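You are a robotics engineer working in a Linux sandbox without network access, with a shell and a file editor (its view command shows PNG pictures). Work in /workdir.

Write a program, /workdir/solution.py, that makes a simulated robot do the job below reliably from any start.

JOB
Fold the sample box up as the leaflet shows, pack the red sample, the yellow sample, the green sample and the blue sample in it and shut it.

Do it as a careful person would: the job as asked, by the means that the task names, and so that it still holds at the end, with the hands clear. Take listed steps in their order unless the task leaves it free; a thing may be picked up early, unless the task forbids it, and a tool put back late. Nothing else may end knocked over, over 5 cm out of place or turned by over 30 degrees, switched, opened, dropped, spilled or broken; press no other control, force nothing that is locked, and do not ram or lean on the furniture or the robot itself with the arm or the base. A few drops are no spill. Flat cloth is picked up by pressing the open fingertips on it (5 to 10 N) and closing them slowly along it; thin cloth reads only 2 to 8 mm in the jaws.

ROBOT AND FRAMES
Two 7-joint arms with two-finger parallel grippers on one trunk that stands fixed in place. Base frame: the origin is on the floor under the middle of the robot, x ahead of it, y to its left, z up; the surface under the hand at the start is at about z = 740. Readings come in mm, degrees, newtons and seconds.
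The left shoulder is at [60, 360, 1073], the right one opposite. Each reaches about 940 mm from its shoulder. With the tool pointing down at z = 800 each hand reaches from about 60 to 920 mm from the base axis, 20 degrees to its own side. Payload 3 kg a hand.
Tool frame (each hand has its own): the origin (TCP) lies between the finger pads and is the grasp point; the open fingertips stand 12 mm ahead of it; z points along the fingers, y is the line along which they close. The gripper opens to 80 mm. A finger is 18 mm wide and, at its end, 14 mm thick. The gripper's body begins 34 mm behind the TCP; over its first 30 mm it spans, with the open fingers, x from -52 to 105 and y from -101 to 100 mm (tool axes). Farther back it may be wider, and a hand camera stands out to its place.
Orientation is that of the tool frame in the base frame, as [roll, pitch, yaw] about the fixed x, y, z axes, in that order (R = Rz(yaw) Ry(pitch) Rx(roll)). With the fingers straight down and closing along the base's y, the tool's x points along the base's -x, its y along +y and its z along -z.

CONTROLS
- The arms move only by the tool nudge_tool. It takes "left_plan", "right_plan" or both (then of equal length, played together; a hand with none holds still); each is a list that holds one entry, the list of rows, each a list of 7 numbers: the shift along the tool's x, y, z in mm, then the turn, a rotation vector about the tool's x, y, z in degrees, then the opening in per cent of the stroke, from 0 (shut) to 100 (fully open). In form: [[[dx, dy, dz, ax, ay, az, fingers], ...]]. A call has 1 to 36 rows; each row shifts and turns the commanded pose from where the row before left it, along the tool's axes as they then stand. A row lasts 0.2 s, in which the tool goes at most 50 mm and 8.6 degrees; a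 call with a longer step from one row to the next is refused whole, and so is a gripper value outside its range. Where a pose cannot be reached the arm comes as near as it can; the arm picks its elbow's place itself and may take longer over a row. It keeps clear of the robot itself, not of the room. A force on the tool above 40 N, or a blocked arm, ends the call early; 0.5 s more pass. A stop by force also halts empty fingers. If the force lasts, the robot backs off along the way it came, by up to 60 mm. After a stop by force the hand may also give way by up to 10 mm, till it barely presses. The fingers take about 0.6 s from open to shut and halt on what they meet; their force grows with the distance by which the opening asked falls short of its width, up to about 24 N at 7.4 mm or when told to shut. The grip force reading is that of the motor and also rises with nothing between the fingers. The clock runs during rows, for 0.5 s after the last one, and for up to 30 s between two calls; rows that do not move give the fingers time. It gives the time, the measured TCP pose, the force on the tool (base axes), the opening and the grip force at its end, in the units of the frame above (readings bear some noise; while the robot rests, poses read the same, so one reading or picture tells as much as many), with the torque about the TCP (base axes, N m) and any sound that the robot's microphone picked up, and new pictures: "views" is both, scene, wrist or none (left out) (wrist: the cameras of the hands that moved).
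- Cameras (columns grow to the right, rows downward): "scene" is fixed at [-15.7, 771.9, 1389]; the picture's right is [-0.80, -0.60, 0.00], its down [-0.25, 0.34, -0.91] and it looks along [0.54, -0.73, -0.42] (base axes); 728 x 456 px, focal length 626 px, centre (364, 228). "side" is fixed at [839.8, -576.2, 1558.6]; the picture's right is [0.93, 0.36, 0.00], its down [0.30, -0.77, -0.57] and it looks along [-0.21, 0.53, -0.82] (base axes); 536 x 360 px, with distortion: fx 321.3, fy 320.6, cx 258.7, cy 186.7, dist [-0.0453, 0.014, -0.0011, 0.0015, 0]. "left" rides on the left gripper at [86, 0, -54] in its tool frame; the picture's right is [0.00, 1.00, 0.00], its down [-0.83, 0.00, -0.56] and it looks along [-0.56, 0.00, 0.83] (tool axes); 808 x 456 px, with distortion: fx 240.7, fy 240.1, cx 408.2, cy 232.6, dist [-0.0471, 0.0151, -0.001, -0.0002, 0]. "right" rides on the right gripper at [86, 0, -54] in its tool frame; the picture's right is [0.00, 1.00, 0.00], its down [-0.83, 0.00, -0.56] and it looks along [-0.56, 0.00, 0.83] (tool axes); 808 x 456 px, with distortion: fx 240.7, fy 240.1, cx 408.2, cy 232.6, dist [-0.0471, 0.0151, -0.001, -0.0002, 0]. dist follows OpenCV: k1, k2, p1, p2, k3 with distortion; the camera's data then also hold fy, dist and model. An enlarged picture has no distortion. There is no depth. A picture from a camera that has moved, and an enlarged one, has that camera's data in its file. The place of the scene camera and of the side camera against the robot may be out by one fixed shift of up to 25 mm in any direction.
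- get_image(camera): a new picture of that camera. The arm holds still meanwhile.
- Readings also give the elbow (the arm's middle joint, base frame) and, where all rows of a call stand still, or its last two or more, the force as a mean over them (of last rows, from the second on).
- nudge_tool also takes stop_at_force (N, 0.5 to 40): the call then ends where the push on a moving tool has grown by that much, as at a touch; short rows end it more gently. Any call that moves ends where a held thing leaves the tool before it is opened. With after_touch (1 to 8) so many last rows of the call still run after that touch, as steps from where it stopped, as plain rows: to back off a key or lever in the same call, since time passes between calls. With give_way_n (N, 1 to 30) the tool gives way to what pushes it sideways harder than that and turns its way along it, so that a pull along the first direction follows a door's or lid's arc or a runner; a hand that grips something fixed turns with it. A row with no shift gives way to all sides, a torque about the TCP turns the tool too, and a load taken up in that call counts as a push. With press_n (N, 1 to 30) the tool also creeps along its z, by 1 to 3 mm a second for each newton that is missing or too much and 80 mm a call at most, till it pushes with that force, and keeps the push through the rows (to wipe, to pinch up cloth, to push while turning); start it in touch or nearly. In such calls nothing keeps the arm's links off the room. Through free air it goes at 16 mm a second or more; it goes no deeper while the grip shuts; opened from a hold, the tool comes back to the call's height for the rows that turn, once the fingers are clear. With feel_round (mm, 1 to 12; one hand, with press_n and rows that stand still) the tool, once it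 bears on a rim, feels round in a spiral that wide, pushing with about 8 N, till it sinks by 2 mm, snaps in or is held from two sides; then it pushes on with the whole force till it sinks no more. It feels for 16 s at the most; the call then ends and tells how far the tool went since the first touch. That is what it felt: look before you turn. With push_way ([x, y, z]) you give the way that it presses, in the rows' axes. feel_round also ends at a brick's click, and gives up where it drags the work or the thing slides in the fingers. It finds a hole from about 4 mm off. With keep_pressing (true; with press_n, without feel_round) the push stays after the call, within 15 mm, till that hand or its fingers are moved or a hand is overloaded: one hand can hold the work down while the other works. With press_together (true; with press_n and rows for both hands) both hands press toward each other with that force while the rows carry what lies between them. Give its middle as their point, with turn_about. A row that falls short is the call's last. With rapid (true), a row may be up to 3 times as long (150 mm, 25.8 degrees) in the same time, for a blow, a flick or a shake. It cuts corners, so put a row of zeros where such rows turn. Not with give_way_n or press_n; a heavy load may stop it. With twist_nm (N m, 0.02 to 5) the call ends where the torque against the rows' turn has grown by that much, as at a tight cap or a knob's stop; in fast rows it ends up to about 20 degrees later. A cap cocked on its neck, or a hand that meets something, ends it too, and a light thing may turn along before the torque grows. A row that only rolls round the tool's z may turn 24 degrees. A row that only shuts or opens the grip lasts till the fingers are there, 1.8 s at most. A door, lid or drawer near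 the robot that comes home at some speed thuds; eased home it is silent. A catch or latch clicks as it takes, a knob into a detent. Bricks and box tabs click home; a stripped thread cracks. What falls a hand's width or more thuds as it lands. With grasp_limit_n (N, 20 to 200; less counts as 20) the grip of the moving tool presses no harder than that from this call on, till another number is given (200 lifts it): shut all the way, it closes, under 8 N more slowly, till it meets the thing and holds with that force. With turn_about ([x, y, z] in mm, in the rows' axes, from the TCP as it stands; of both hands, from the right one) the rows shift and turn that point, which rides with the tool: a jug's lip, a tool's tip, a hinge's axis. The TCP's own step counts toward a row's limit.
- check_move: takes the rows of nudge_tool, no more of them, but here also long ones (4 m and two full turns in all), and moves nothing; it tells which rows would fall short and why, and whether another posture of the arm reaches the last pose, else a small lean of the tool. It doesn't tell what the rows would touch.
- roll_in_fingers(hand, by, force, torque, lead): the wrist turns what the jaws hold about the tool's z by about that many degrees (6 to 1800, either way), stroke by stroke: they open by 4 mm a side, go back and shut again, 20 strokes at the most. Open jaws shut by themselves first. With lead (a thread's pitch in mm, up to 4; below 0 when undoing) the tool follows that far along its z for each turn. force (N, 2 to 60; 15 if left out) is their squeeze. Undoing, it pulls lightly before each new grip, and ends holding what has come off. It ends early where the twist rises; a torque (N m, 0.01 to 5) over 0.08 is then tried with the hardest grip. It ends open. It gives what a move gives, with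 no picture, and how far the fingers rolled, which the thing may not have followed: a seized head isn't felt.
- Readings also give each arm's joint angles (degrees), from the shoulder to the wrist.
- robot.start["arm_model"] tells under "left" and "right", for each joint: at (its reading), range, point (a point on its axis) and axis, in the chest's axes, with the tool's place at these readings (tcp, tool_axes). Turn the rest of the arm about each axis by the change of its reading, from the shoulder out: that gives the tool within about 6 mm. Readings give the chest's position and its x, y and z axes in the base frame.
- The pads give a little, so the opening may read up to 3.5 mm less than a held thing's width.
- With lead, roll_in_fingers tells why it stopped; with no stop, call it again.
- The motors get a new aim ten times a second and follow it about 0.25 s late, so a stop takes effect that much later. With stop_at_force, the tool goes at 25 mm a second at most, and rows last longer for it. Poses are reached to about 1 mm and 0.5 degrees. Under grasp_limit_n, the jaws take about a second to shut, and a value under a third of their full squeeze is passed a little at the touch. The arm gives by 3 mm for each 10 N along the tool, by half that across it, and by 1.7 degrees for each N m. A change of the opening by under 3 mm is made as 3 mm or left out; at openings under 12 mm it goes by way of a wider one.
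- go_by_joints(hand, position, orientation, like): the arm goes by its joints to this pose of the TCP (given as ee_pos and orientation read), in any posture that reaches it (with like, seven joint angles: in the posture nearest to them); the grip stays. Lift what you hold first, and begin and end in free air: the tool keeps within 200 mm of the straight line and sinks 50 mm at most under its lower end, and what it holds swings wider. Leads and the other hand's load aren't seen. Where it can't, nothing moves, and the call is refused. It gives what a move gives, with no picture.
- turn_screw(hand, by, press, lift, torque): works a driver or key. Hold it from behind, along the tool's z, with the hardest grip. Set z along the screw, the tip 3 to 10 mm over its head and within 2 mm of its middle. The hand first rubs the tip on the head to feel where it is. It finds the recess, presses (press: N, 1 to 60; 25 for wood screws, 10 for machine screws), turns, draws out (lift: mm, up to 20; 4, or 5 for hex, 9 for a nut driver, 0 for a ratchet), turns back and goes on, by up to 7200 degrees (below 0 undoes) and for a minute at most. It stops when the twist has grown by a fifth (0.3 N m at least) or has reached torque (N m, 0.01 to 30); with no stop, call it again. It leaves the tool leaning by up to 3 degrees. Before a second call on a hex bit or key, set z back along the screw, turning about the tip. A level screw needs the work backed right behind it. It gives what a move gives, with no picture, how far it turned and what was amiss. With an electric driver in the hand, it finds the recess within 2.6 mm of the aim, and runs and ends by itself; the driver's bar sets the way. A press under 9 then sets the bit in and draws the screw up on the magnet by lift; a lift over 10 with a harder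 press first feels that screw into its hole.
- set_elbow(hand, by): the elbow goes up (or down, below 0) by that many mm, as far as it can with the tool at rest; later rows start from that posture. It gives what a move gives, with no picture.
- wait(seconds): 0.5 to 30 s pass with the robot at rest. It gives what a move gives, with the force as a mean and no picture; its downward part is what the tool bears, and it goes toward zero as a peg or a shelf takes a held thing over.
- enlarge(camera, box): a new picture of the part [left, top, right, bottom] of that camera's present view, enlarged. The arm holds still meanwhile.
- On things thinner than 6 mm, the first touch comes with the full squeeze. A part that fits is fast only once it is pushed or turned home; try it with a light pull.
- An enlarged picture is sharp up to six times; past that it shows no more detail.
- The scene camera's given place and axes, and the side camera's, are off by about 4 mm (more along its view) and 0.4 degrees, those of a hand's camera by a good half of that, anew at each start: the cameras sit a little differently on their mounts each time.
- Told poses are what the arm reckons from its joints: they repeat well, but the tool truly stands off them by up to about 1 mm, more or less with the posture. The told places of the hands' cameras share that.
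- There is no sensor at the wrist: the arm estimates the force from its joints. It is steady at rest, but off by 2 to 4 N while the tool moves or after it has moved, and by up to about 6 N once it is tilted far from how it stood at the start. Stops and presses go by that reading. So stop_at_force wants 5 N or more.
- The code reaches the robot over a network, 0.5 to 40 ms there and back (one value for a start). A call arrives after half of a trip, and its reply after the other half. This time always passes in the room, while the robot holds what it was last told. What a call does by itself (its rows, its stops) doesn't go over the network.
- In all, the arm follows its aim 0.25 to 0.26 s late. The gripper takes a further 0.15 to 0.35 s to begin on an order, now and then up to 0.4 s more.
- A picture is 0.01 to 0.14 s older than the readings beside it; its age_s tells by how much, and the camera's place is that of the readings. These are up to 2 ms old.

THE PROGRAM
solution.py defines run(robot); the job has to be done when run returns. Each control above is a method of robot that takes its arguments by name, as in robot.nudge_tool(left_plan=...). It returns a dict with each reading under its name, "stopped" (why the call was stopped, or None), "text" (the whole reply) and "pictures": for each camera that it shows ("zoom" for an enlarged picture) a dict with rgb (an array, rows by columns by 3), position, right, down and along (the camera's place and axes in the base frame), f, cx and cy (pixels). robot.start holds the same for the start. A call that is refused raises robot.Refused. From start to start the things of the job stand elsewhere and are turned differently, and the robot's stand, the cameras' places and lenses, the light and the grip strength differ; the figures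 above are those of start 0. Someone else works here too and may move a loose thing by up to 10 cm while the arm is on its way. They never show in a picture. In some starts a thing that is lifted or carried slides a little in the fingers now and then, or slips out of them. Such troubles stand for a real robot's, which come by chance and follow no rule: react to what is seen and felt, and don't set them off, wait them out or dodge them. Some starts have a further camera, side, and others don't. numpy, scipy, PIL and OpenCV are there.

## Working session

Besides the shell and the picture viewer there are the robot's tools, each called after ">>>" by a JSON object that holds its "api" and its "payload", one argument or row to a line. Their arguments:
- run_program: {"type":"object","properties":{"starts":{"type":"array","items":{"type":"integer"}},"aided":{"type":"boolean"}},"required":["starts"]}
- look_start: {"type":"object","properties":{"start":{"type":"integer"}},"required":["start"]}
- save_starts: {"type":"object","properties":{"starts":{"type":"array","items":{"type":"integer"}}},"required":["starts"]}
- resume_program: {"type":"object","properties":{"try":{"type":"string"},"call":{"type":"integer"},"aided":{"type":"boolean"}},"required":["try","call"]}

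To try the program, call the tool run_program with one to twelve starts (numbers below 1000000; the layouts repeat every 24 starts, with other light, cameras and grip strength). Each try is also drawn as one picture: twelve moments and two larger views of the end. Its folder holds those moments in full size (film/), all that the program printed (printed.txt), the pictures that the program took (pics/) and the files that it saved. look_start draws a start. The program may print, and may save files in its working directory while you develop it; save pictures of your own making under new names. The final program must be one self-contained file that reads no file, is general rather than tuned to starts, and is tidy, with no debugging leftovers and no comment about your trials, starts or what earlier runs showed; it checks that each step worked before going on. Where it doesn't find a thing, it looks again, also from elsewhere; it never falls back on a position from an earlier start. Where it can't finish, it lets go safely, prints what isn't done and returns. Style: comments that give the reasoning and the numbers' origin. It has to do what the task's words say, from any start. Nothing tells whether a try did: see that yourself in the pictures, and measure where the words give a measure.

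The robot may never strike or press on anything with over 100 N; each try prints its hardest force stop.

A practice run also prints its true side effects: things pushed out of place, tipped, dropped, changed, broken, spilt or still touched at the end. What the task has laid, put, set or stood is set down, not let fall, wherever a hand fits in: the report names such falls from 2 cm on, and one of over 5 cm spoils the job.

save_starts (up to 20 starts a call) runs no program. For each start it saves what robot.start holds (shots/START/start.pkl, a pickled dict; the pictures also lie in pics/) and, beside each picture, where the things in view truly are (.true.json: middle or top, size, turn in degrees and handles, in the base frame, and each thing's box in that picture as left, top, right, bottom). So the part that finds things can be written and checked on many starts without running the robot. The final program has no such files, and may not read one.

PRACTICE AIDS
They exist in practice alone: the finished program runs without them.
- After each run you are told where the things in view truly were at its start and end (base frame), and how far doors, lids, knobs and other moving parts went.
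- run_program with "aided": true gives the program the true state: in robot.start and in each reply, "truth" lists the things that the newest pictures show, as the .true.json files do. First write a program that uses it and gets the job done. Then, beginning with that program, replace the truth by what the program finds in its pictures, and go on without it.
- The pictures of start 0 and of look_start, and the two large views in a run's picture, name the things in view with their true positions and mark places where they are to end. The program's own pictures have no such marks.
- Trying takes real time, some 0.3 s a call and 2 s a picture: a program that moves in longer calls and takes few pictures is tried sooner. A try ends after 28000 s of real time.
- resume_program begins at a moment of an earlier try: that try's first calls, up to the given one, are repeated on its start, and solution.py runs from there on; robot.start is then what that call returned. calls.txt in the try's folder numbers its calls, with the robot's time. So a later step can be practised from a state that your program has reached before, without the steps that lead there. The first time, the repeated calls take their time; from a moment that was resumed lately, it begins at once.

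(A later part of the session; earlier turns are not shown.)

```bash
cd /workdir; cat src/60_rig.py src/65_plan.py
```

```text
# ---------------------------------------------------------------------------
# Moving the arms
#
# A waypoint is (position, axes, opening in mm) in the box frame; None keeps a part
# as it is. The two arms reckon their places up to 3 mm apart, so the right arm sets
# the frame and the left one gets an offset.
# ---------------------------------------------------------------------------

HANDS = ("left", "right")
OTHER = {"left": "right", "right": "left"}
SHOULDER = {"left": vec(60, 360, 1073), "right": vec(60, -360, 1073)}
YAW_MIDDLE = {"left": -88, "right": 68}  # the last joint turns 165 degrees either way of this
TIP = 12.0          # fingertips ahead of the TCP
FINGER = 13.2       # a fingertip's thickness
FINGER_HALF = 8.75  # half its width
STIFFNESS = 2.3     # N for each mm that the aim lies under a surface
STAY = (None, None, None)


class Slipped(Trouble):
    """What the hand carried has left it."""


class OutOfReach(Trouble):
    """The arm has ended well short of its aim."""


def lean_and_yaw(hand, axes):
    """Split an orientation into a lean (rotation vector) and a yaw within the wrist's range."""
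    back = -axes[:, 2]
    across = np.cross(Z, back)
    size = np.linalg.norm(across)
    lean = across / size * np.arctan2(size, back[2]) if size > 1e-9 else np.zeros(3)
    upright = Rotation.from_rotvec(-lean).as_matrix() @ axes @ DOWN
    yaw = np.degrees(np.arctan2(upright[1, 0], upright[0, 0]))
    return lean, YAW_MIDDLE[hand] + wrap(yaw - YAW_MIDDLE[hand])


def rows_needed(hand, start, end, step, turn):
    (lean0, yaw0), (lean1, yaw1) = lean_and_yaw(hand, start[1]), lean_and_yaw(hand, end[1])
    angle = np.degrees(np.linalg.norm(lean1 - lean0)) + abs(yaw1 - yaw0)
    return int(max(1, np.ceil(np.linalg.norm(end[0] - start[0]) / step), np.ceil(angle / turn)))


def between(hand, start, end, count):
    """Poses from start to end; the yaw goes the way that stays within the wrist's range."""
    (lean0, yaw0), (lean1, yaw1) = lean_and_yaw(hand, start[1]), lean_and_yaw(hand, end[1])
    return [(start[0] + (end[0] - start[0]) * f,
             Rotation.from_rotvec(lean0 + (lean1 - lean0) * f).as_matrix() @ tool(yaw0 + (yaw1 - yaw0) * f),
             end[2]) for f in np.arange(1, count + 1) / count]


def as_rows(start, poses):
    return [[float(n) for n in (*(a[1].T @ (b[0] - a[0])),
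                                *Rotation.from_matrix(a[1].T @ b[1]).as_rotvec(degrees=True), b[2] / 0.8)]
            for a, b in zip([start] + poses, poses)]


def tip_drop(axes):
    """From the TCP to the lowest line of the fingertips, for a hand that leans edgewise."""
    return axes @ vec(-7.5 * np.clip(axes[2, 0] * 50, -1, 1), 0, TIP)


class Rig:
    def __init__(self, robot):
        self.robot = robot
        self.reading = robot.start
        self.box = Box({})
        self.mount = {hand: np.zeros(8) for hand in HANDS}
        self.sink = {hand: 0.0 for hand in HANDS}  # how much too high each arm reckons itself
        self.aim = {hand: (*self.told(hand), float(np.clip(self.width(hand), 0, 80))) for hand in HANDS}
        self.clicks = 0

    # -- readings --

    def note(self, reply):
        if "left_ee_pos" in reply:
            self.reading = reply
        self.clicks += sum(line.count("click") for line in reply["text"].splitlines()
                           if line.startswith("heard"))
        return reply

    def told(self, hand):
        return (vec(*self.reading[hand + "_ee_pos"]),
                Rotation.from_euler("xyz", self.reading[hand + "_orientation"], degrees=True).as_matrix())

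    def offset(self, hand):
        return vec(*self.mount[hand][6:], -self.sink[hand])

    def at(self, hand):
        """The measured TCP in the box frame."""
        return self.box.from_base(self.told(hand)[0] + self.offset(hand))

    def aimed(self, hand):
        """The commanded waypoint."""
        position, axes, opening = self.aim[hand]
        return self.box.from_base(position + self.offset(hand)), self.box.axes.T @ axes, opening

    def width(self, hand):
        return self.reading[hand + "_width"]

    def force(self, hand):
        return self.box.axes.T @ vec(*self.reading[hand + "_ft_force"])

    def local(self, position, axes, opening=None):
        """A waypoint from a pose in the base frame."""
        return self.box.from_base(position), self.box.axes.T @ axes, opening

    def view(self, hand):
        picture = self.note(self.robot.get_image(camera=hand))["pictures"][hand]
        own, other = ((self.told(h)[0] + self.offset(h), self.told(h)[1], self.width(h))
                      for h in (hand, OTHER[hand]))
        return View(picture, self.mount[hand], own, other)

    def wait(self, seconds):
        self.note(self.robot.wait(seconds=seconds))

    # -- motion --

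    def sync(self, hand):
        """Count further rows from where the hand really is, which cancels its lag."""
        self.aim[hand] = (*self.told(hand), self.aim[hand][2])

    def resolve(self, hand, waypoint, last):
        position, axes, opening = waypoint
        return (last[0] if position is None else self.box.to_base(position) - self.offset(hand),
                last[1] if axes is None else self.box.axes @ axes,
                last[2] if opening is None else float(opening))

    def paths(self, routes, step, turn):
        """One pose for each row; hands that move together reach their waypoints together."""
        paths = {hand: [self.aim[hand]] for hand in routes}
        for waypoints in zip(*routes.values()):
            ends = {h: self.resolve(h, w, paths[h][-1]) for h, w in zip(routes, waypoints)}
            count = max(rows_needed(h, paths[h][-1], ends[h], step, turn) for h in routes)
            for hand in routes:
                paths[hand] += between(hand, paths[hand][-1], ends[hand], count)
        return {hand: path[1:] for hand, path in paths.items()}

    def go_both(self, routes, step=40, turn=8, hold=0, carrying=False, **options):
        """Move through waypoints at step mm a row, then stand for hold rows.

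        Returns whether a touch asked for with stop_at_force has ended the move.
        """
        paths = {h: path + path[-1:] * hold for h, path in self.paths(routes, step, turn).items()}
        resumed = 0
        while all(paths.values()):
            plans = {h + "_plan": [as_rows(self.aim[h], path[:36])] for h, path in paths.items()}
            reply = self.note(self.robot.nudge_tool(**plans, **options))
            stopped, done = reply["stopped"], 36
            fell_short = "short by" in reply["text"]
            for hand, path in paths.items():
                self.aim[hand] = path[:36][-1]
                position, axes = self.told(hand)
                off = np.linalg.norm(position - self.aim[hand][0])
                twisted = np.degrees(Rotation.from_matrix(axes.T @ self.aim[hand][1]).magnitude())
                # Under the 40 N that stop it, the arm gives by 17 mm at most.
                if stopped or fell_short or off > 25 or "press_n" in options:
                    self.sync(hand)
                if fell_short and not stopped and (off > 12 or twisted > 4):
                    raise OutOfReach(f"the {hand} hand cannot reach its place")
            if stopped and "left the tool" in stopped:
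                if carrying:
                    raise Slipped(stopped)
                # Card that slides off a finger is reported like a lost load: carry on.
                resumed += 1
                row = re.search(r"row (\d+)", stopped)
                done = int(row.group(1)) - 1 if row else 0
                if resumed > 8:
                    raise Trouble(stopped)
            elif stopped and "stop_at_force" in options and "its limit" not in stopped:
                return True
            elif stopped:
                raise Trouble(stopped)
            paths = {hand: path[done:] for hand, path in paths.items()}
        return False

    def unwind(self, hand):
        """With the upper arm upright, joints 1 and 3 share an axis and drift against each other
        from move to move, till the elbow swings in toward the other arm. Turn them back."""
        joints = self.reading[hand + "_joint angles"]
        if abs(joints[0]) > 30 and joints[1] < 25:
            with suppress(self.robot.Refused):
                self.note(self.robot.go_by_joints(
                    hand=hand, position=self.reading[hand + "_ee_pos"],
                    orientation=self.reading[hand + "_orientation"],
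                    like=[0, 0, wrap(joints[0] + joints[2]), joints[3], 0, *joints[5:]]))
                self.sync(hand)

    def elbow_out(self, hand):
        """Each forearm bulges by 85 mm toward the other; an elbow swung outward turns that away."""
        line = unit(wrist_centre(hand, *self.told(hand)) - SHOULDER[hand])
        upper = vec(*self.reading[hand + "_elbow"]) - SHOULDER[hand]
        radius = upper - line * (upper @ line)
        swing, side = (33, 1) if hand == "left" else (20, -1)
        drop = radius[2] - np.linalg.norm(radius) * np.hypot(*line[:2]) * cos_sin(swing)[0]
        if drop > 3 and side * radius @ np.cross(Z, line) > 0:
            with suppress(self.robot.Refused):
                self.note(self.robot.set_elbow(hand=hand, by=-float(drop)))

    def reaches(self, hand, route):
        """Whether the robot says that the hand can follow this route."""
        rows = as_rows(self.aim[hand], self.paths({hand: route}, 200, 45)[hand])
        return "would fall short" not in self.robot.check_move(**{hand + "_plan": [rows]})["text"]

    def go(self, hand, *waypoints, **options):
        return self.go_both({hand: waypoints}, **options)

    def shift(self, hand, by, **options):
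        return self.go(hand, (self.aimed(hand)[0] + by, None, None), **options)

    def grip(self, hand, opening, **options):
        self.go(hand, (None, None, opening), hold=3, **options)

    def rise(self, hand, height, **options):
        """Straight up, so that no finger drags over the card; a stretched arm goes as far as it can."""
        with suppress(OutOfReach):
            self.shift(hand, max(0.0, height - self.aimed(hand)[0][2]) * Z, **options)

    def hover(self, hand, waypoint, height, **options):
        """Up, then across to stand over a waypoint."""
        here, (position, axes, opening) = self.aimed(hand)[0], waypoint
        height = max(height, position[2])
        over = (vec(*position[:2], height), axes, opening)
        try:
            self.go(hand, (vec(*here[:2], max(height, here[2])), None, None), over, **options)
        except OutOfReach:  # what it lost on the way up, it makes good here
            self.go(hand, over, **options)

    def descend(self, hand, waypoint):
        """Down onto a waypoint, feeling the last of the way: a sample may have come to lie there."""
        position, axes, opening = waypoint
        above = min(self.aimed(hand)[0][2], max(position[2] + 15, SAMPLE_HEIGHT + 2 * TIP))
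        self.go(hand, (vec(*position[:2], above), axes, opening), step=25)
        self.sync(hand)
        # Meeting the table at 25 mm/s is a blow of 40 N, so the last 6 mm go slowly.
        last = sweep(lambda height: (position + height * Z, axes, opening), 7.5, 0, 5)
        if self.go(hand, *last, step=5, stop_at_force=10) and self.at(hand)[2] > position[2] + 5:
            raise Trouble(f"something lies under the {hand} hand")

    def way(self, hand, direction):
        return [float(n) for n in self.aimed(hand)[1].T @ unit(direction)]


def let_go(rig, carrier=None):
    """Set down and release what is held, then lift both hands together, which keeps the arms apart."""
    for hand in HANDS:
        rig.sync(hand)
        width = rig.width(hand)
        with suppress(Trouble):
            if hand == carrier:
                if rig.aim[hand][2] == 0 and width > SAMPLE_WIDTH - 9:
                    rig.go(hand, (vec(*rig.at(hand)[:2], TIP), None, None), step=5, stop_at_force=6)
                rig.grip(hand, min(80, width + 8))
            elif 1 < width < 45:  # folded card springs open in the jaws and would hang on
                rig.grip(hand, width + 30)
    lift = np.clip(150 - min(rig.at(hand)[2] for hand in HANDS), 30, 140)
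    for move in (vec(0, 0, lift), vec(0, 60, 0)):
        with suppress(Trouble):
            rig.go_both({hand: [(rig.aimed(hand)[0] + move * vec(1, side, 1), None, None)]
                         for hand, side in zip(HANDS, (1, -1))}, step=15)
# ---------------------------------------------------------------------------
# Planning how a sample is taken and where it is put
# ---------------------------------------------------------------------------

# Two rows of two. The 19 mm between the rows take a finger opened by 3 mm, and the
# rows keep clear of the inner wall (v = 64) and of the back ears.
SLOTS = {"red": (38, -23), "yellow": (38, 21), "green": (-38, -23), "blue": (-38, 21)}
LAST_RESORT = 25  # a cost above that of the most awkward grasp
WING_REACH = (595, 620)  # the box's x between which the right hand gets at both wings


class Grasp:
    """A way to take a sample, given in the sample's frame.

    The hand may lean about its closing line (pitch) or a little across it (roll), grip
    off the middle, or come askew or aside, so that the closing jaws bring the sample into line.
    """

    def __init__(self, endwise, flipped, pitch, roll, offset, askew, aside):
        yaw = 90 * endwise + 180 * flipped
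        self.axes = rot(Z, yaw) @ rot(Y, pitch) @ rot(X, roll) @ DOWN
        # The walls are straight up to 20 mm; an end is solid only at the arch above them.
        self.point = vec(0, offset, 24) if endwise else vec(offset, 0, 20)
        self.endwise, self.askew, self.aside = endwise, askew, aside
        self.size = SAMPLE_LENGTH if endwise else SAMPLE_WIDTH
        self.openings = (80,) if endwise or aside else (60,) if askew else (50, 38)
        # Only a plain grip with the palm nearly level fits into the box.
        self.packs = not (endwise or roll or offset or askew or aside) and abs(pitch) <= 10
        self.cost = (abs(pitch) + abs(askew)) / 10 + (abs(roll) + abs(aside)) / 5 + abs(offset) / 20 + 6 * endwise

    def held(self, sample):
        """The tool's pose with the sample in its jaws. Upside down, its arch lies low."""
        lower = 7 * (self.endwise and abs(wrap(sample.roll)) > 135)
        return sample.to_base(self.point - lower * Z), sample.axes @ self.axes

    def before(self, sample):
        position, axes = self.held(sample)
        axes = rot(Z, self.askew) @ axes
        return position + self.aside * axes[:, 1] * (1, 1, 0), axes

    def fits(self):
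        """Whether the palm and the open fingers miss the sample itself."""
        palm = lattice([-24, 0, 24], [-12, 0, 12], [-34]) @ self.axes.T + self.point
        position, axes = self.before(Sample((0, 0, 0), 0))
        pads = lattice([-9, 0, 9], [-0.5, 0.5], [-10, 0, TIP]) * (1, self.openings[0], 1) @ axes.T + position
        return (np.all((palm[:, 2] > SAMPLE_HEIGHT + 3) | (np.abs(palm[:, 0]) > SAMPLE_LENGTH / 2 + 3))
                and np.all(np.max(np.abs(pads[:, :2]) - (SAMPLE_LENGTH / 2, SAMPLE_WIDTH / 2), 1) > 3))


def make_grasps():
    pitches, rolls = range(-40, 41, 10), [-10, 0, 10]
    ways = np.vstack([
        lattice([0], [0, 1], pitches, rolls, [-18, 0, 18], range(-40, 41, 20), [0]),
        lattice([1], [0, 1], pitches, rolls, [-6, 0, 6], [0], [0]),
        # The arm reaches furthest with the hand leaning by 45 degrees, and by a sample's very end.
        lattice([0], [0, 1], [-46, -39, -32, 32, 39, 46], [-6, 0, 6], [-30, 30], range(-60, 61, 10),
                range(-24, 25, 12))])
    return sorted((g for g in (Grasp(*way) for way in ways) if g.fits()), key=lambda g: g.cost)


GRASPS = make_grasps()
HAND_POINTS = np.vstack([
    lattice(np.linspace(-24, 24, 5), np.linspace(-100, 100, 21), [-34]),             # palm
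    lattice([-32, 32], np.linspace(-102, 102, 9), [-55, -95]),                       # body
    lattice([-52], [-17, 0, 17], [-46, -80]),                                        # its plug
    lattice([74, 97], [-15, 0, 15], [-47]), lattice([112], [-15, 0, 15], [-68]),     # camera
    [(48 * c, 48 * s, z) for c, s in map(cos_sin, range(0, 360, 45)) for z in (-120, -170, -230)]])
BALL = 62 * np.array([(c * r, s * r, z) for c, s in map(cos_sin, range(0, 360, 45))
                      for r, z in ((1, 0), (0.7, -0.7))])


def finger_points(opening):
    """The outer faces of the fingers, which flare from 18 mm above the tip."""
    profile = [(1, TIP), (7, TIP), (FINGER, TIP), (19, -14), (25, -22)]
    return np.array([(x, s * (opening / 2 + y), z) for y, z in profile for s in (-1, 1) for x in (-9, 0, 9)])


def wrist_centre(hand, position, axes):
    """From the arm model: 207 mm behind the TCP and 88 mm aside, toward the shoulder."""
    flange = position - 207 * axes[:, 2]
    toward = SHOULDER[hand] + 200 * Z - flange
    return flange + 88 * unit(toward - axes[:, 2] * (toward @ axes[:, 2]))


def arm_points(hand, position, axes, opening):
    wrist = wrist_centre(hand, position, axes)
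    forearm = wrist + 130 * unit(SHOULDER[hand] + 200 * Z - wrist)
    return np.vstack([np.vstack([HAND_POINTS, finger_points(opening)]) @ axes.T + position,
                      wrist + BALL, forearm + BALL])


def stretch(hand, position, axes):
    """How far the wrist is from the shoulder; 715 mm with the arm straight."""
    return np.linalg.norm(wrist_centre(hand, position, axes) - SHOULDER[hand])


def within_reach(hand, position, axes):
    if not 320 < stretch(hand, position, axes) < 707:
        return False
    bearing = np.degrees(np.arctan2(*(position - SHOULDER[hand])[1::-1]))
    last_joint = lean_and_yaw(hand, axes)[1] - YAW_MIDDLE[hand] - bearing + (-22 if hand == "left" else 22)
    return abs(last_joint) < 140


class Clearance:
    """Heights of all that a hand must miss, widened by a bare, a tight and a roomy margin."""

    def __init__(self, table, box, samples):
        self.level = table.level
        loose = np.zeros(GRID.shape[:2], np.float32)
        for solid, axes, origin, _ in box.solids():
            low, high = solid.outline.min(0), solid.outline.max(0)
            points = lattice(np.arange(low[0], high[0] + 1, 3), np.arange(low[1], high[1] + 1, 3), [0])
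            points = points[solid.holds(points)] @ axes.T + origin
            np.maximum.at(loose, cells(points), points[:, 2] + CARD / 2 - self.level)
        for sample in samples:
            points = sample.to_base(lattice(np.linspace(-35, 35, 25), np.linspace(-11, 11, 9), [SAMPLE_HEIGHT]))
            np.maximum.at(loose, cells(points), points[:, 2] - self.level)
        fixed = table.heights.astype(np.float32)
        self.bare, self.tight, self.roomy = (np.maximum(cv2.dilate(loose, disc(near)), cv2.dilate(fixed, disc(far)))
                                             for near, far in ((4, 0), (4, 8), (12, 24)))

    def above(self, heights, points, gap):
        return np.all(points[:, 2] - self.level > heights[cells(points)] + gap)

    def cost(self, hand, position, axes, opening):
        """0 with room and reach to spare, more if either is tight, None if the arm cannot stand there."""
        if not within_reach(hand, position, axes):
            return None
        points = arm_points(hand, position, axes, opening)
        if not self.above(self.bare, points, 2):
            return None
        return (LAST_RESORT * (not self.above(self.tight, points, 2)) + 3 * (not self.above(self.roomy, points, 2))
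                + 4 * (stretch(hand, position, axes) > 698))

    def passes(self, hand, position, axes, opening):
        """Whether the arm, and a sample that may hang in its jaws, go by with room to spare."""
        load = lattice(np.linspace(-40, 40, 9), np.linspace(-40, 40, 9), [-30]) + position
        return self.above(self.tight, np.vstack([arm_points(hand, position, axes, opening), load]), 10)


def holds_on(sample, clearance, grasps=GRASPS, enough=10):
    """The plainest ways to take a sample: (cost, hand, grasp, opening)."""
    ways = []
    for grasp in grasps:
        if len(ways) >= enough and grasp.cost > ways[enough - 1][0]:
            break
        for hand in HANDS:
            costs = [(clearance.cost(hand, *grasp.before(sample), opening), opening) for opening in grasp.openings]
            costs = [(cost + 0.5 * (opening < 50), opening) for cost, opening in costs if cost is not None]
            if costs:
                cost, opening = min(costs)
                ways.append((cost + grasp.cost, hand, grasp, opening))
        ways.sort(key=lambda way: way[0])
    return ways[:enough]


def overstep(points):
    """How far these points of the box frame reach into the way of the wings (u) and the flap (v).

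    The wings' ends come in to u = 81, the flap's to v = 56; a sample is seen to within 2 mm.
    """
    beyond = points - np.clip(points, (-79, -np.inf, -np.inf), (79, 54, np.inf))
    return beyond.max(0) + beyond.min(0)


def free_place(name, box, others):
    """The place in the box, nearest to a slot, where a sample and the fingers miss the others."""
    def detour(option):
        """It is worth a few millimetres to leave a gap to the end of the next sample."""
        *point, yaw, gap = option
        slots = (np.linalg.norm(vec(*point) - slot) + 10 * (own != name) for own, slot in SLOTS.items())
        return min(slots) + yaw + 8 * (gap == 0)

    for u, v, yaw, gap in sorted(lattice(range(-62, 63, 2), range(-47, 38, 4), [0, 90], [4, 0]), key=detour):
        place = Sample(box.to_base((u, v, CARD)), box["yaw"] + yaw)
        points = place.to_base(np.vstack([lattice(np.linspace(-36 - gap, 36 + gap, 13), [-12, 0, 12], [0]),
                                          lattice([-9, 0, 9], [-28, -20, 20, 28], [0])]))
        inside = np.all(np.abs(box.from_base(points)[:, :2]) < (84, 60))
        if inside and not overstep(box.from_base(place.faces()).reshape(-1, 3)).any():
            if not any(other.covers(points) for other in others):
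                return place
    raise Trouble(f"no room in the box for the {name} sample")


def plan_into_box(sample, place, clearance):
    """Plans (hand, grasp, opening, target) that take a sample straight to its place."""
    plans = []
    for cost, hand, grasp, opening in holds_on(sample, clearance, [g for g in GRASPS if g.packs]):
        for target in (Sample(place.foot, place.yaw + turn, 0, sample.roll) for turn in (0, 180)):
            if cost < LAST_RESORT and within_reach(hand, *grasp.held(target)):
                turn = np.diff([lean_and_yaw(hand, grasp.held(s)[1])[1] for s in (sample, target)])[0]
                plans.append((cost + abs(turn) / 180, (hand, grasp, opening, target)))
    return [plan for _, plan in sorted(plans, key=lambda p: p[0])]


def plan_to_park(sample, table, clearance, busy):
    """Plans that set a sample down outside the busy area, best where the right hand can pack it."""
    ways = holds_on(sample, clearance)
    free = ~busy & (clearance.roomy < CARD / 2)
    upright = [grasp for grasp in GRASPS if grasp.cost == 0]
    footprint = lattice(np.linspace(-36, 36, 7), [-12, 0, 12], [0])
    spots = []
    for x, y, yaw in lattice(np.arange(table.edge + 25, table.edge + 420, 15),
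                             np.arange(table.left_end - 25, table.left_end - 420, -15), range(0, 180, 30)):
        spot = Sample((x, y, table.level), yaw)
        corners = spot.to_base(footprint)
        if ways and free[cells(corners)].all() and all(table.holds(c, 12) for c in corners[[0, 2, -3, -1]]):
            again = [cost + 4 * (hand == "left") for hand in HANDS for grasp in upright
                     for cost in [clearance.cost(hand, *grasp.held(spot), 50)] if cost is not None]
            spots.append((min(again, default=7) + np.linalg.norm(spot.foot - sample.foot) / 150, spot))
    plans = []
    for spot_cost, spot in sorted(spots, key=lambda s: s[0]):
        for cost, hand, grasp, opening in ways:
            for target in (Sample(spot.foot, spot.yaw + turn, 0, sample.roll) for turn in (0, 180)):
                room = clearance.cost(hand, *grasp.held(target), opening)
                if room is not None and room < LAST_RESORT:
                    plans.append((cost + spot_cost + room, (hand, grasp, opening, target)))
        if len(plans) > 60:
            break
    return [plan for _, plan in sorted(plans, key=lambda p: p[0])]


def busy_area(start, work, margin=8):
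    """Cells that the blank sweeps on its way to the work place, or fingers visit there."""
    blank = lattice(np.arange(-140, 141, 3), np.arange(-290, 173, 3), [0])
    blank = blank[in_blank(blank)]
    busy = np.zeros(GRID.shape[:2], bool)
    for f in np.linspace(0, 1, 12):
        busy[cells(start.changed({k: start[k] + f * (work[k] - start[k]) for k in "xy"}).to_base(blank))] = True
        busy[cells(work.changed({"yaw": f * start["yaw"]}).to_base(blank))] = True
    u, v, _ = np.moveaxis(work.from_base(np.dstack([GRID, GRID[..., 0]])), -1, 0)
    busy |= (np.abs(u) < 260) & (v < -30)    # the sides' and wings' work
    busy |= (np.abs(u) < 140) & (v < 125)    # the ears'
    busy |= (np.abs(u) < 12) & (v < 206)     # the inner wall's
    return ndimage.binary_dilation(busy, disc(margin))


def in_the_way(sample, busy):
    return busy[cells(sample.to_base(lattice(np.linspace(-36, 36, 7), [-12, 12], [0])))].any()


def choose_work_place(table, box, samples):
    """Where to fold the tray: square to the robot, in reach of both arms and with room all round.

    Card that overhangs the table's edge can kick back hard when it is pinned, so the walls
    lie wholly on the table, as far as the left arm reaches: upright, 778 mm from its
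    shoulder to the inner wall. The hands stand out 260 mm past the middle at the front wall
    and the fingers 330 mm at the lid. Within that, as few samples as may be should need moving.
    """
    high = min(table.left_end - 260, -150)
    low = min(high, max(table.right_end + 330, -215))

    def place(y):
        furthest = SHOULDER["left"][0] + np.sqrt(778 ** 2 - (SHOULDER["left"][1] - y - 50) ** 2)
        return box.changed({"x": max(min(table.edge + 95, furthest), WING_REACH[0]), "y": y, "yaw": 0.0})

    def bother(work):
        busy = busy_area(box, work)
        return sum(in_the_way(sample, busy) for sample in samples) + abs(work["y"] + 170) / 200

    return min(map(place, np.linspace(low, high, 5)), key=bother)
```

```bash
cd /workdir; cat src/70_look.py src/72_pack.py
```

```text
# ---------------------------------------------------------------------------
# Looking
# ---------------------------------------------------------------------------

PLACE = {"x": 4, "y": 4, "yaw": 2}


def borne_out(box, views, which=ALL_RIMS, share=0.6, least=25):
    """A right fit finds over nine edge points in ten, a wrong place under half."""
    found, expected = support(box, views, which)
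    return expected >= least and found > share * expected


def fit_box(expected, views, scans):
    """The box as these views show it, or None. scans maps doubtful creases to their ranges."""
    certain = ALL_RIMS[~rims_carried_by(scans)]
    free = {**PLACE, **{name: 3 for name in expected.state if name in PANELS}, **dict.fromkeys(scans, 8)}
    # Where it should be; else searched for as a whole; else by the parts whose shape is sure.
    for search_by in [None, ALL_RIMS] + [certain] * bool(scans):
        box = expected if search_by is None else relocate(expected, views, 120, 120, 40, search_by)
        box = refine(box, views, PLACE, which=certain)
        fit = refine(box, views, free, (8, 5, 3, 2) if scans else (4, 3, 2))
        if not all(borne_out(fit, views, ALL_RIMS[rims_carried_by([name])], 0.93, 8) for name in scans):
            others = [refine(other, views, free, (4, 3, 2)) for other in scan_creases(box, views, scans)]
            # What was expected has a start of five points.
            fit = max([fit] + others, key=lambda trial: merit(trial, views) + 5 * (trial is fit))
        if borne_out(fit, views, share=0.6 if search_by is None else 0.75):
            return fit
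    return None


def glance(rig, hands, scans=None):
    """Bring the box up to date from where the hands are. Returns how far it moved, or None."""
    views = [rig.view(hand) for hand in hands]
    box = fit_box(rig.box, views, scans or {})
    if box is None:
        return None
    marks = [(0, -150, 0), (0, 150, 0)]
    moved = np.linalg.norm(box.to_base(marks) - rig.box.to_base(marks), axis=1).max()
    # Part of the box, seen from close by, can match at a wrong place: a shift has to be plain.
    if moved > 5 and not borne_out(box, views, share=0.85):
        return None
    rig.box = box
    return moved


def stand_clear(rig, hand):
    """Up and to the hand's own side, over nothing that stands tall."""
    if hand == "left" and rig.at("right")[1] > 100:  # it has reached across for a sample
        stand_clear(rig, "right")
    side = 1 if hand == "left" else -1
    rig.rise(hand, 150)
    place = vec(520, rig.box["y"] + 30 + side * 300, rig.box["z"] + 260)
    rig.hover(hand, rig.local(place, DOWN), 0)
    rig.unwind(hand)


def inspect(rig, scans=None, height=190):
    """Look the whole box over with the right hand's camera, from more sides if need be."""
    stand_clear(rig, "left")
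    views = []
    for yaw in (0, 90, 180, 45):
        rig.hover("right", (vec(-20, -50, height), tool(yaw), 80), height, hold=1)
        rig.unwind("right")
        views.insert(0, rig.view("right"))
        box = fit_box(rig.box, views[:2], scans or {}) if len(views) > 1 else None
        if box:
            rig.box = box
            return views
    raise Trouble("the box is not to be seen")


def come_over(rig, hand, waypoint, height=110):
    """Stand over a waypoint and look once more, since the box may have been moved meanwhile."""
    for _ in range(3):
        rig.hover(hand, waypoint, height, hold=1)
        moved = glance(rig, [hand])
        if moved is None or moved < 5:
            return


def hold_down(rig, hand, u, v, axes, opening=80, newtons=27, top=CARD, height=110):
    """Pin the card with the fingertips, and stay so: the arm is a spring."""
    touch = vec(u, v, top) - tip_drop(axes)
    come_over(rig, hand, (touch, axes, opening), height)
    rig.elbow_out(hand)
    rig.descend(hand, (touch + 2 * Z, axes, opening))
    unloaded = rig.force(hand)[2]
    rig.go(hand, (touch - 0.8 * newtons / STIFFNESS * Z, None, None), step=3, hold=2)
    if abs(rig.at(hand)[2] - touch[2]) > 4:
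        raise Trouble(f"the {hand} hand does not find the card where it should be")
    missing = newtons - (rig.force(hand)[2] - min(unloaded, 0))
    rig.shift(hand, -np.clip(missing / STIFFNESS, 0, 6) * Z, step=2, hold=1)


def feel_height(rig, hand, u, v, axes):
    """How much higher than reckoned the flat card lies, by a touch."""
    come_over(rig, hand, (vec(u, v, 40), axes, 80), 90)
    rig.go(hand, (vec(u, v, 40), None, None), step=25)
    if not rig.go(hand, (vec(u, v, -10), None, None), step=3, stop_at_force=7):
        raise Trouble("no table under the box")
    rig.shift(hand, -4 * Z, step=2, hold=1)
    error = rig.at(hand)[2] - TIP - CARD
    rig.rise(hand, 90)
    return error


def calibrate(rig, hand, position, yaws):
    """Views of the flat blank with the wrist turned, which part the camera's errors from its place."""
    views = []
    for yaw in yaws:
        rig.hover(hand, (position, tool(yaw), 80), position[2], hold=1)
        views.append(rig.view(hand))
    return views


def fit_camera(rig, hand, views):
    """Fit a hand's camera and the blank together; None if they do not agree in every view."""
    box = refine(rig.box, views, {"x": 10, "y": 10, "yaw": 3}, (12, 8, 5, 3, 2), [rig.mount[hand]])
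    if all(borne_out(box, [view]) for view in views):
        return box
    rig.mount[hand][:] = 0
    return None


def find_blank(rig):
    """Find the flat blank, which lies in front of the right arm with its lid to the right."""
    for x, y in ((560, -300), (560, -150), (620, -420)):
        rig.go_both({"left": [rig.local(vec(560, y + 450, 1050), DOWN, 80)],
                     "right": [rig.local(vec(x, y, 1050), DOWN, 80)]}, hold=1)
        views = [rig.view("right"), rig.view("left")]
        guess = Box({"x": x + 120, "y": y + 150, "z": rig.box["z"], "yaw": 0})
        box = relocate(guess, views[:1], 150, 280, 45)
        found, expected = support(box, views[:1], reach=5.0)
        if found > 0.6 * expected > 60:
            rig.box = box
            # Shut, the fingers hide other parts of the table than open.
            rig.go_both({hand: [(None, None, 0)] for hand in HANDS}, hold=4)
            return views + [rig.view(hand) for hand in HANDS]
    raise Trouble("the flat box is not to be seen")


def survey(rig):
    """Find the blank, the table's height and both cameras' errors. Returns the views from above."""
    rig.box = Box({"z": 740.0})  # the height given for the table, until it has been touched
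    for _ in range(3):
        overview = find_blank(rig)
        stand_clear(rig, "left")
        views = calibrate(rig, "right", vec(-20, -50, 180), (0, 180, 90))
        box = fit_camera(rig, "right", views)
        if box is None:
            continue
        rig.box = box
        rig.box = box.changed({"z": box["z"] + feel_height(rig, "right", 0, 0, tool(90))})
        rig.box = fit_camera(rig, "right", views) or rig.box
        stand_clear(rig, "right")
        box = fit_camera(rig, "left", calibrate(rig, "left", vec(-70, 150, 180), (0, -180, -90)))
        if box is not None and np.linalg.norm(rig.box.origin - box.origin) < 7:
            rig.mount["left"][6:] += (rig.box.origin - box.origin)[:2]
            return overview
    raise Trouble("the cameras' pictures of the flat box do not agree")
# ---------------------------------------------------------------------------
# Moving the samples
# ---------------------------------------------------------------------------

class Job:
    """All that is known of the table and the samples."""

    def __init__(self, robot):
        self.rig = Rig(robot)
        self.table = self.work = None
        self.samples = {}

    def others(self, name):
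        return [sample for other, sample in self.samples.items() if other != name]

    def clearance(self, without=None):
        """The open lid may be brushed: a crease springs back from 12 degrees."""
        box = self.rig.box
        return Clearance(self.table, box.changed({"back": max(0, box["back"] - 10)}), self.others(without))

    def corners(self, name):
        """A sample's corners in the box frame."""
        return self.rig.box.from_base(self.samples[name].faces().reshape(-1, 3))

    def is_inside(self, name):
        """Within the walls, and low enough for the lid."""
        return np.all(np.abs(self.corners(name)) < (HALF_U + 3, HALF_V, WALL))

    def is_packed(self, name):
        return self.is_inside(name) and not overstep(self.corners(name)).any()

    def box_is_empty(self):
        return not any(self.is_inside(name) for name in HUES)

    def see(self, name, views, near=None):
        """Update a sample from these views. Returns whether it was found."""
        def plausible(foot):
            """On the job's own table, short of the tray of pots at its right end."""
            return (self.table.holds(foot, -25) and foot[1] > self.table.right_end + 30
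                    and (near is None or np.linalg.norm((foot - near)[:2]) < 140))

        found = find_sample(name, views, self.rig.box, self.table.level, plausible)
        if found:
            self.samples[name] = found
        return found is not None


def stand_aside(rig, hand):
    """Out of the other hand's way, wherever on the table that works."""
    side = 1 if hand == "left" else -1
    rig.rise(hand, HIGH + 50)
    rig.hover(hand, rig.local(vec(440, side * 470, rig.box["z"] + HIGH + 50), DOWN), 0)
    rig.unwind(hand)


def search(job, name):
    """Look for a sample from above: round the box, then from place to place along the table."""
    rig, table = job.rig, job.table
    places = [(rig.box["x"] - 20, rig.box["y"] + 150, yaw) for yaw in (0, -90)]
    places += [(table.edge + x, table.left_end + y, yaw) for x, y, yaw in
               ((40, -90, 0), (40, -300, 0), (130, -200, 60), (130, -200, -60), (40, -500, 0))]
    views = []
    for x, y, yaw in places:
        hand = "right" if y < 50 else "left"
        stand_aside(rig, OTHER[hand])
        rig.hover(hand, rig.local(vec(x, y, table.level + 300), tool(yaw), 80), 300, hold=1)
        views = [rig.view(hand)] + views[:1]
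        if len(views) > 1 and (job.see(name, views) or job.see(name, views[:1])):
            return
    raise Trouble(f"the {name} sample is not to be seen")


def travel_height(hand, start, end, clearance, least):
    """The lowest height at which the hand, and a sample under it, miss everything on their way."""
    count = rows_needed(hand, start, end, 15, 10)
    for height in np.arange(least, 330, 20):
        ends = [(vec(*pose[0][:2], clearance.level + height), *pose[1:]) for pose in (start, end)]
        if all(clearance.passes(hand, *pose) for pose in between(hand, *ends, count)):
            return height
    return 330


def come_above(job, name, hand, grasp, opening):
    """Stand over a sample and see it from close by. Returns whether it still lies as planned for."""
    rig, planned = job.rig, job.samples[name]
    position, axes = grasp.before(planned)
    stand_aside(rig, OTHER[hand])
    height = travel_height(hand, rig.aim[hand], (position, axes, opening), job.clearance(), 150)
    rig.hover(hand, rig.local(position, axes, 80), height)
    views = []
    for above in (130, 65):
        rig.go(hand, rig.local(position + above * Z, axes, 80), step=25, hold=1)
        views.insert(0, rig.view(hand))
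    if not (job.see(name, views, planned.foot) or job.see(name, views[:1], planned.foot)):
        rig.rise(hand, height)
        search(job, name)
        return False
    # A sample looks alike from either end; keep the end that the plan counts on.
    seen = job.samples[name]
    seen = job.samples[name] = seen.reversed() if abs(wrap(seen.yaw - planned.yaw)) > 90 else seen
    return np.linalg.norm(seen.foot - planned.foot) < 10 and seen.axes[:, 0] @ planned.axes[:, 0] > cos_sin(15)[0]


def bring(rig, hand, pose, clearance):
    """Carry the sample to this pose of the tool and lower it till it bears. Returns whether it is down."""
    width = rig.width(hand)
    height = travel_height(hand, (*rig.aim[hand][:2], width), (*pose, width), clearance, 40)
    position, axes, _ = waypoint = rig.local(*pose)
    rig.rise(hand, height, step=10, carrying=True)
    rig.hover(hand, waypoint, height, step=25, turn=6, hold=1, carrying=True)
    if np.all(np.abs(position[:2]) < (HALF_U, HALF_V)):
        glance(rig, [hand])
    if rig.width(hand) < SAMPLE_WIDTH - 9:
        raise Slipped("the jaws are empty")
    rig.go(hand, (vec(*position[:2], min(height, position[2] + RIM + 10)), axes, None), step=10, carrying=True)
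    rig.sync(hand)
    rig.go(hand, (position - 8 * Z, axes, None), step=4, stop_at_force=6, carrying=True)
    # Having slid in the fingers, it may touch a little early; on a wall or a neighbour, by 25 mm or more.
    return rig.at(hand)[2] < position[2] + 18


def carry(job, name, plan):
    """Take a sample and set it down at the plan's target, or else where it was. Returns whether it got there."""
    rig, (hand, grasp, opening, target) = job.rig, plan
    if not come_above(job, name, hand, grasp, opening):
        return False
    sample, clearance = job.samples[name], job.clearance(name)
    position, axes, _ = waypoint = rig.local(*grasp.before(sample), opening)
    rig.go(hand, (position + 55 * Z, axes, opening), hold=3)
    if rig.go(hand, waypoint, step=5, stop_at_force=10):
        raise Trouble("the fingers do not get down round it")
    rig.grip(hand, 0)
    width = rig.width(hand)
    if not -9 < width - grasp.size < 10 + abs(grasp.askew) / 2:
        raise Trouble("it is not in the jaws")
    # Held a little off its middle, it may land on the end of its neighbour: try further out.
    outward = np.sign(rig.box.from_base(target.foot)[0]) * rig.box.axes[:, 0]
    places = [Sample(target.foot + further * outward, target.yaw, 0, target.roll) for further in (0, 3, 6)]
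    for place in places + [sample]:
        if bring(rig, hand, grasp.held(place), clearance):
            break
    rig.grip(hand, min(80, rig.width(hand) + 8))
    rig.rise(hand, 110, step=12)
    job.samples[name] = place
    rig.grip(hand, 80)
    if not job.see(name, [rig.view(hand)], place.foot):
        search(job, name)
    return place is not sample


def move_sample(job, name, plan):
    """Carry a sample; if that goes wrong, find out where it is now. Returns whether it went well."""
    try:
        return carry(job, name, plan)
    except Trouble as trouble:
        print(f"moving the {name} sample: {trouble}")
    let_go(job.rig, carrier=plan[0])
    job.rig.grip(plan[0], 80)
    if not job.see(name, [job.rig.view(plan[0])]):
        search(job, name)
    return False


def feasible(job, name, plans):
    """The first plan whose poses the arm itself says it reaches, or None."""
    rig, sample = job.rig, job.samples[name]
    for plan in plans[:8]:
        hand, grasp, opening, target = plan
        stand_aside(rig, OTHER[hand])
        route = [rig.local(position + above * Z, axes, opening)
                 for position, axes in (grasp.before(sample), grasp.held(target)) for above in (110, 0, 110)]
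        if rig.reaches(hand, route):
            return plan
    return None


def clear_the_way(job):
    """Set aside the samples that lie where the blank or the fingers will come. Returns whether any did."""
    tight, busy = (busy_area(job.rig.box, job.work, margin) for margin in (8, 16))
    for tries in range(10):
        names = [name for name, sample in job.samples.items() if in_the_way(sample, tight)]
        if not names:
            return tries > 0
        for name in sorted(names, key=lambda name: -job.samples[name].foot[1]):
            plan = feasible(job, name, plan_to_park(job.samples[name], job.table, job.clearance(name), busy))
            if plan:
                move_sample(job, name, plan)
                break
    raise Trouble("a sample stays in the way")


def follow_samples(job, views):
    """Note the samples that have moved. From over the box, a place is good to a twelfth of its distance."""
    for name, known in list(job.samples.items()):
        doubt = np.linalg.norm(known.foot - job.rig.box.origin) / 12
        if job.see(name, views, known.foot) and np.linalg.norm(job.samples[name].foot - known.foot) < doubt:
            job.samples[name] = known


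def make_way(job, name):
    """For a sample that cannot go straight into the box: put it somewhere better, or else its neighbour."""
    box, foot = job.rig.box, job.samples[name].foot
    busy = np.zeros(GRID.shape[:2], bool)
    busy[cells(box.to_base(lattice(range(-115, 116, 2), range(-300, 96, 2), [0])))] = True
    distance = {other: np.linalg.norm(sample.foot - foot) for other, sample in job.samples.items()}
    for other in sorted(distance, key=distance.get):
        if distance[other] < 130 and not job.is_inside(other):
            plan = feasible(job, other, plan_to_park(job.samples[other], job.table, job.clearance(other), busy))
            if plan:
                move_sample(job, other, plan)
                return
            busy |= np.linalg.norm(GRID - foot[:2], axis=2) < 150
    search(job, name)


def draw_in(job, name):
    """Drag a sample that lies too near a wall for the jaws away from it, by the fingertips on its back."""
    rig, corners, clearance = job.rig, job.corners(name), job.clearance(name)
    inward = -np.sign(overstep(corners))
    top = vec(*corners.mean(0)[:2], corners[:, 2].max() + TIP) + 3 * inward
    ways = [(clearance.cost(hand, rig.box.to_base(top), rig.box.axes @ tool(yaw), 0), hand, yaw)
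            for hand in HANDS for yaw in range(0, 360, 90)]
    _, hand, yaw = min((way for way in ways if way[0] is not None), default=(0, "right", 90))
    stand_aside(rig, OTHER[hand])
    come_over(rig, hand, (top, tool(yaw), 0), HIGH)
    try:
        rig.descend(hand, (top + Z, tool(yaw), 0))
        rig.go(hand, STAY, hold=6, press_n=6, keep_pressing=True)
        rig.shift(hand, 8 * inward - overstep(corners), step=2, press_n=6)
    except Trouble as trouble:
        print(f"drawing the {name} sample off the wall: {trouble}")
    rig.rise(hand, 110, step=12)


def pack(job, name):
    """Put a sample into the box. One that falls in is taken again and set down, if the fingers get at it."""
    rig, settled = job.rig, True
    for _ in range(10):
        if settled and job.is_packed(name):
            return
        place = free_place(name, rig.box, job.others(name))
        plan = feasible(job, name, plan_into_box(job.samples[name], place, job.clearance(name)))
        if plan:
            settled = move_sample(job, name, plan)
        elif job.is_packed(name):
            return
        elif job.is_inside(name):
            draw_in(job, name)
        else:
            make_way(job, name)
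            continue
        follow_samples(job, inspect(rig, LEANING, HIGH))
    if not job.is_inside(name):
        raise Trouble(f"packing the {name} sample")
```

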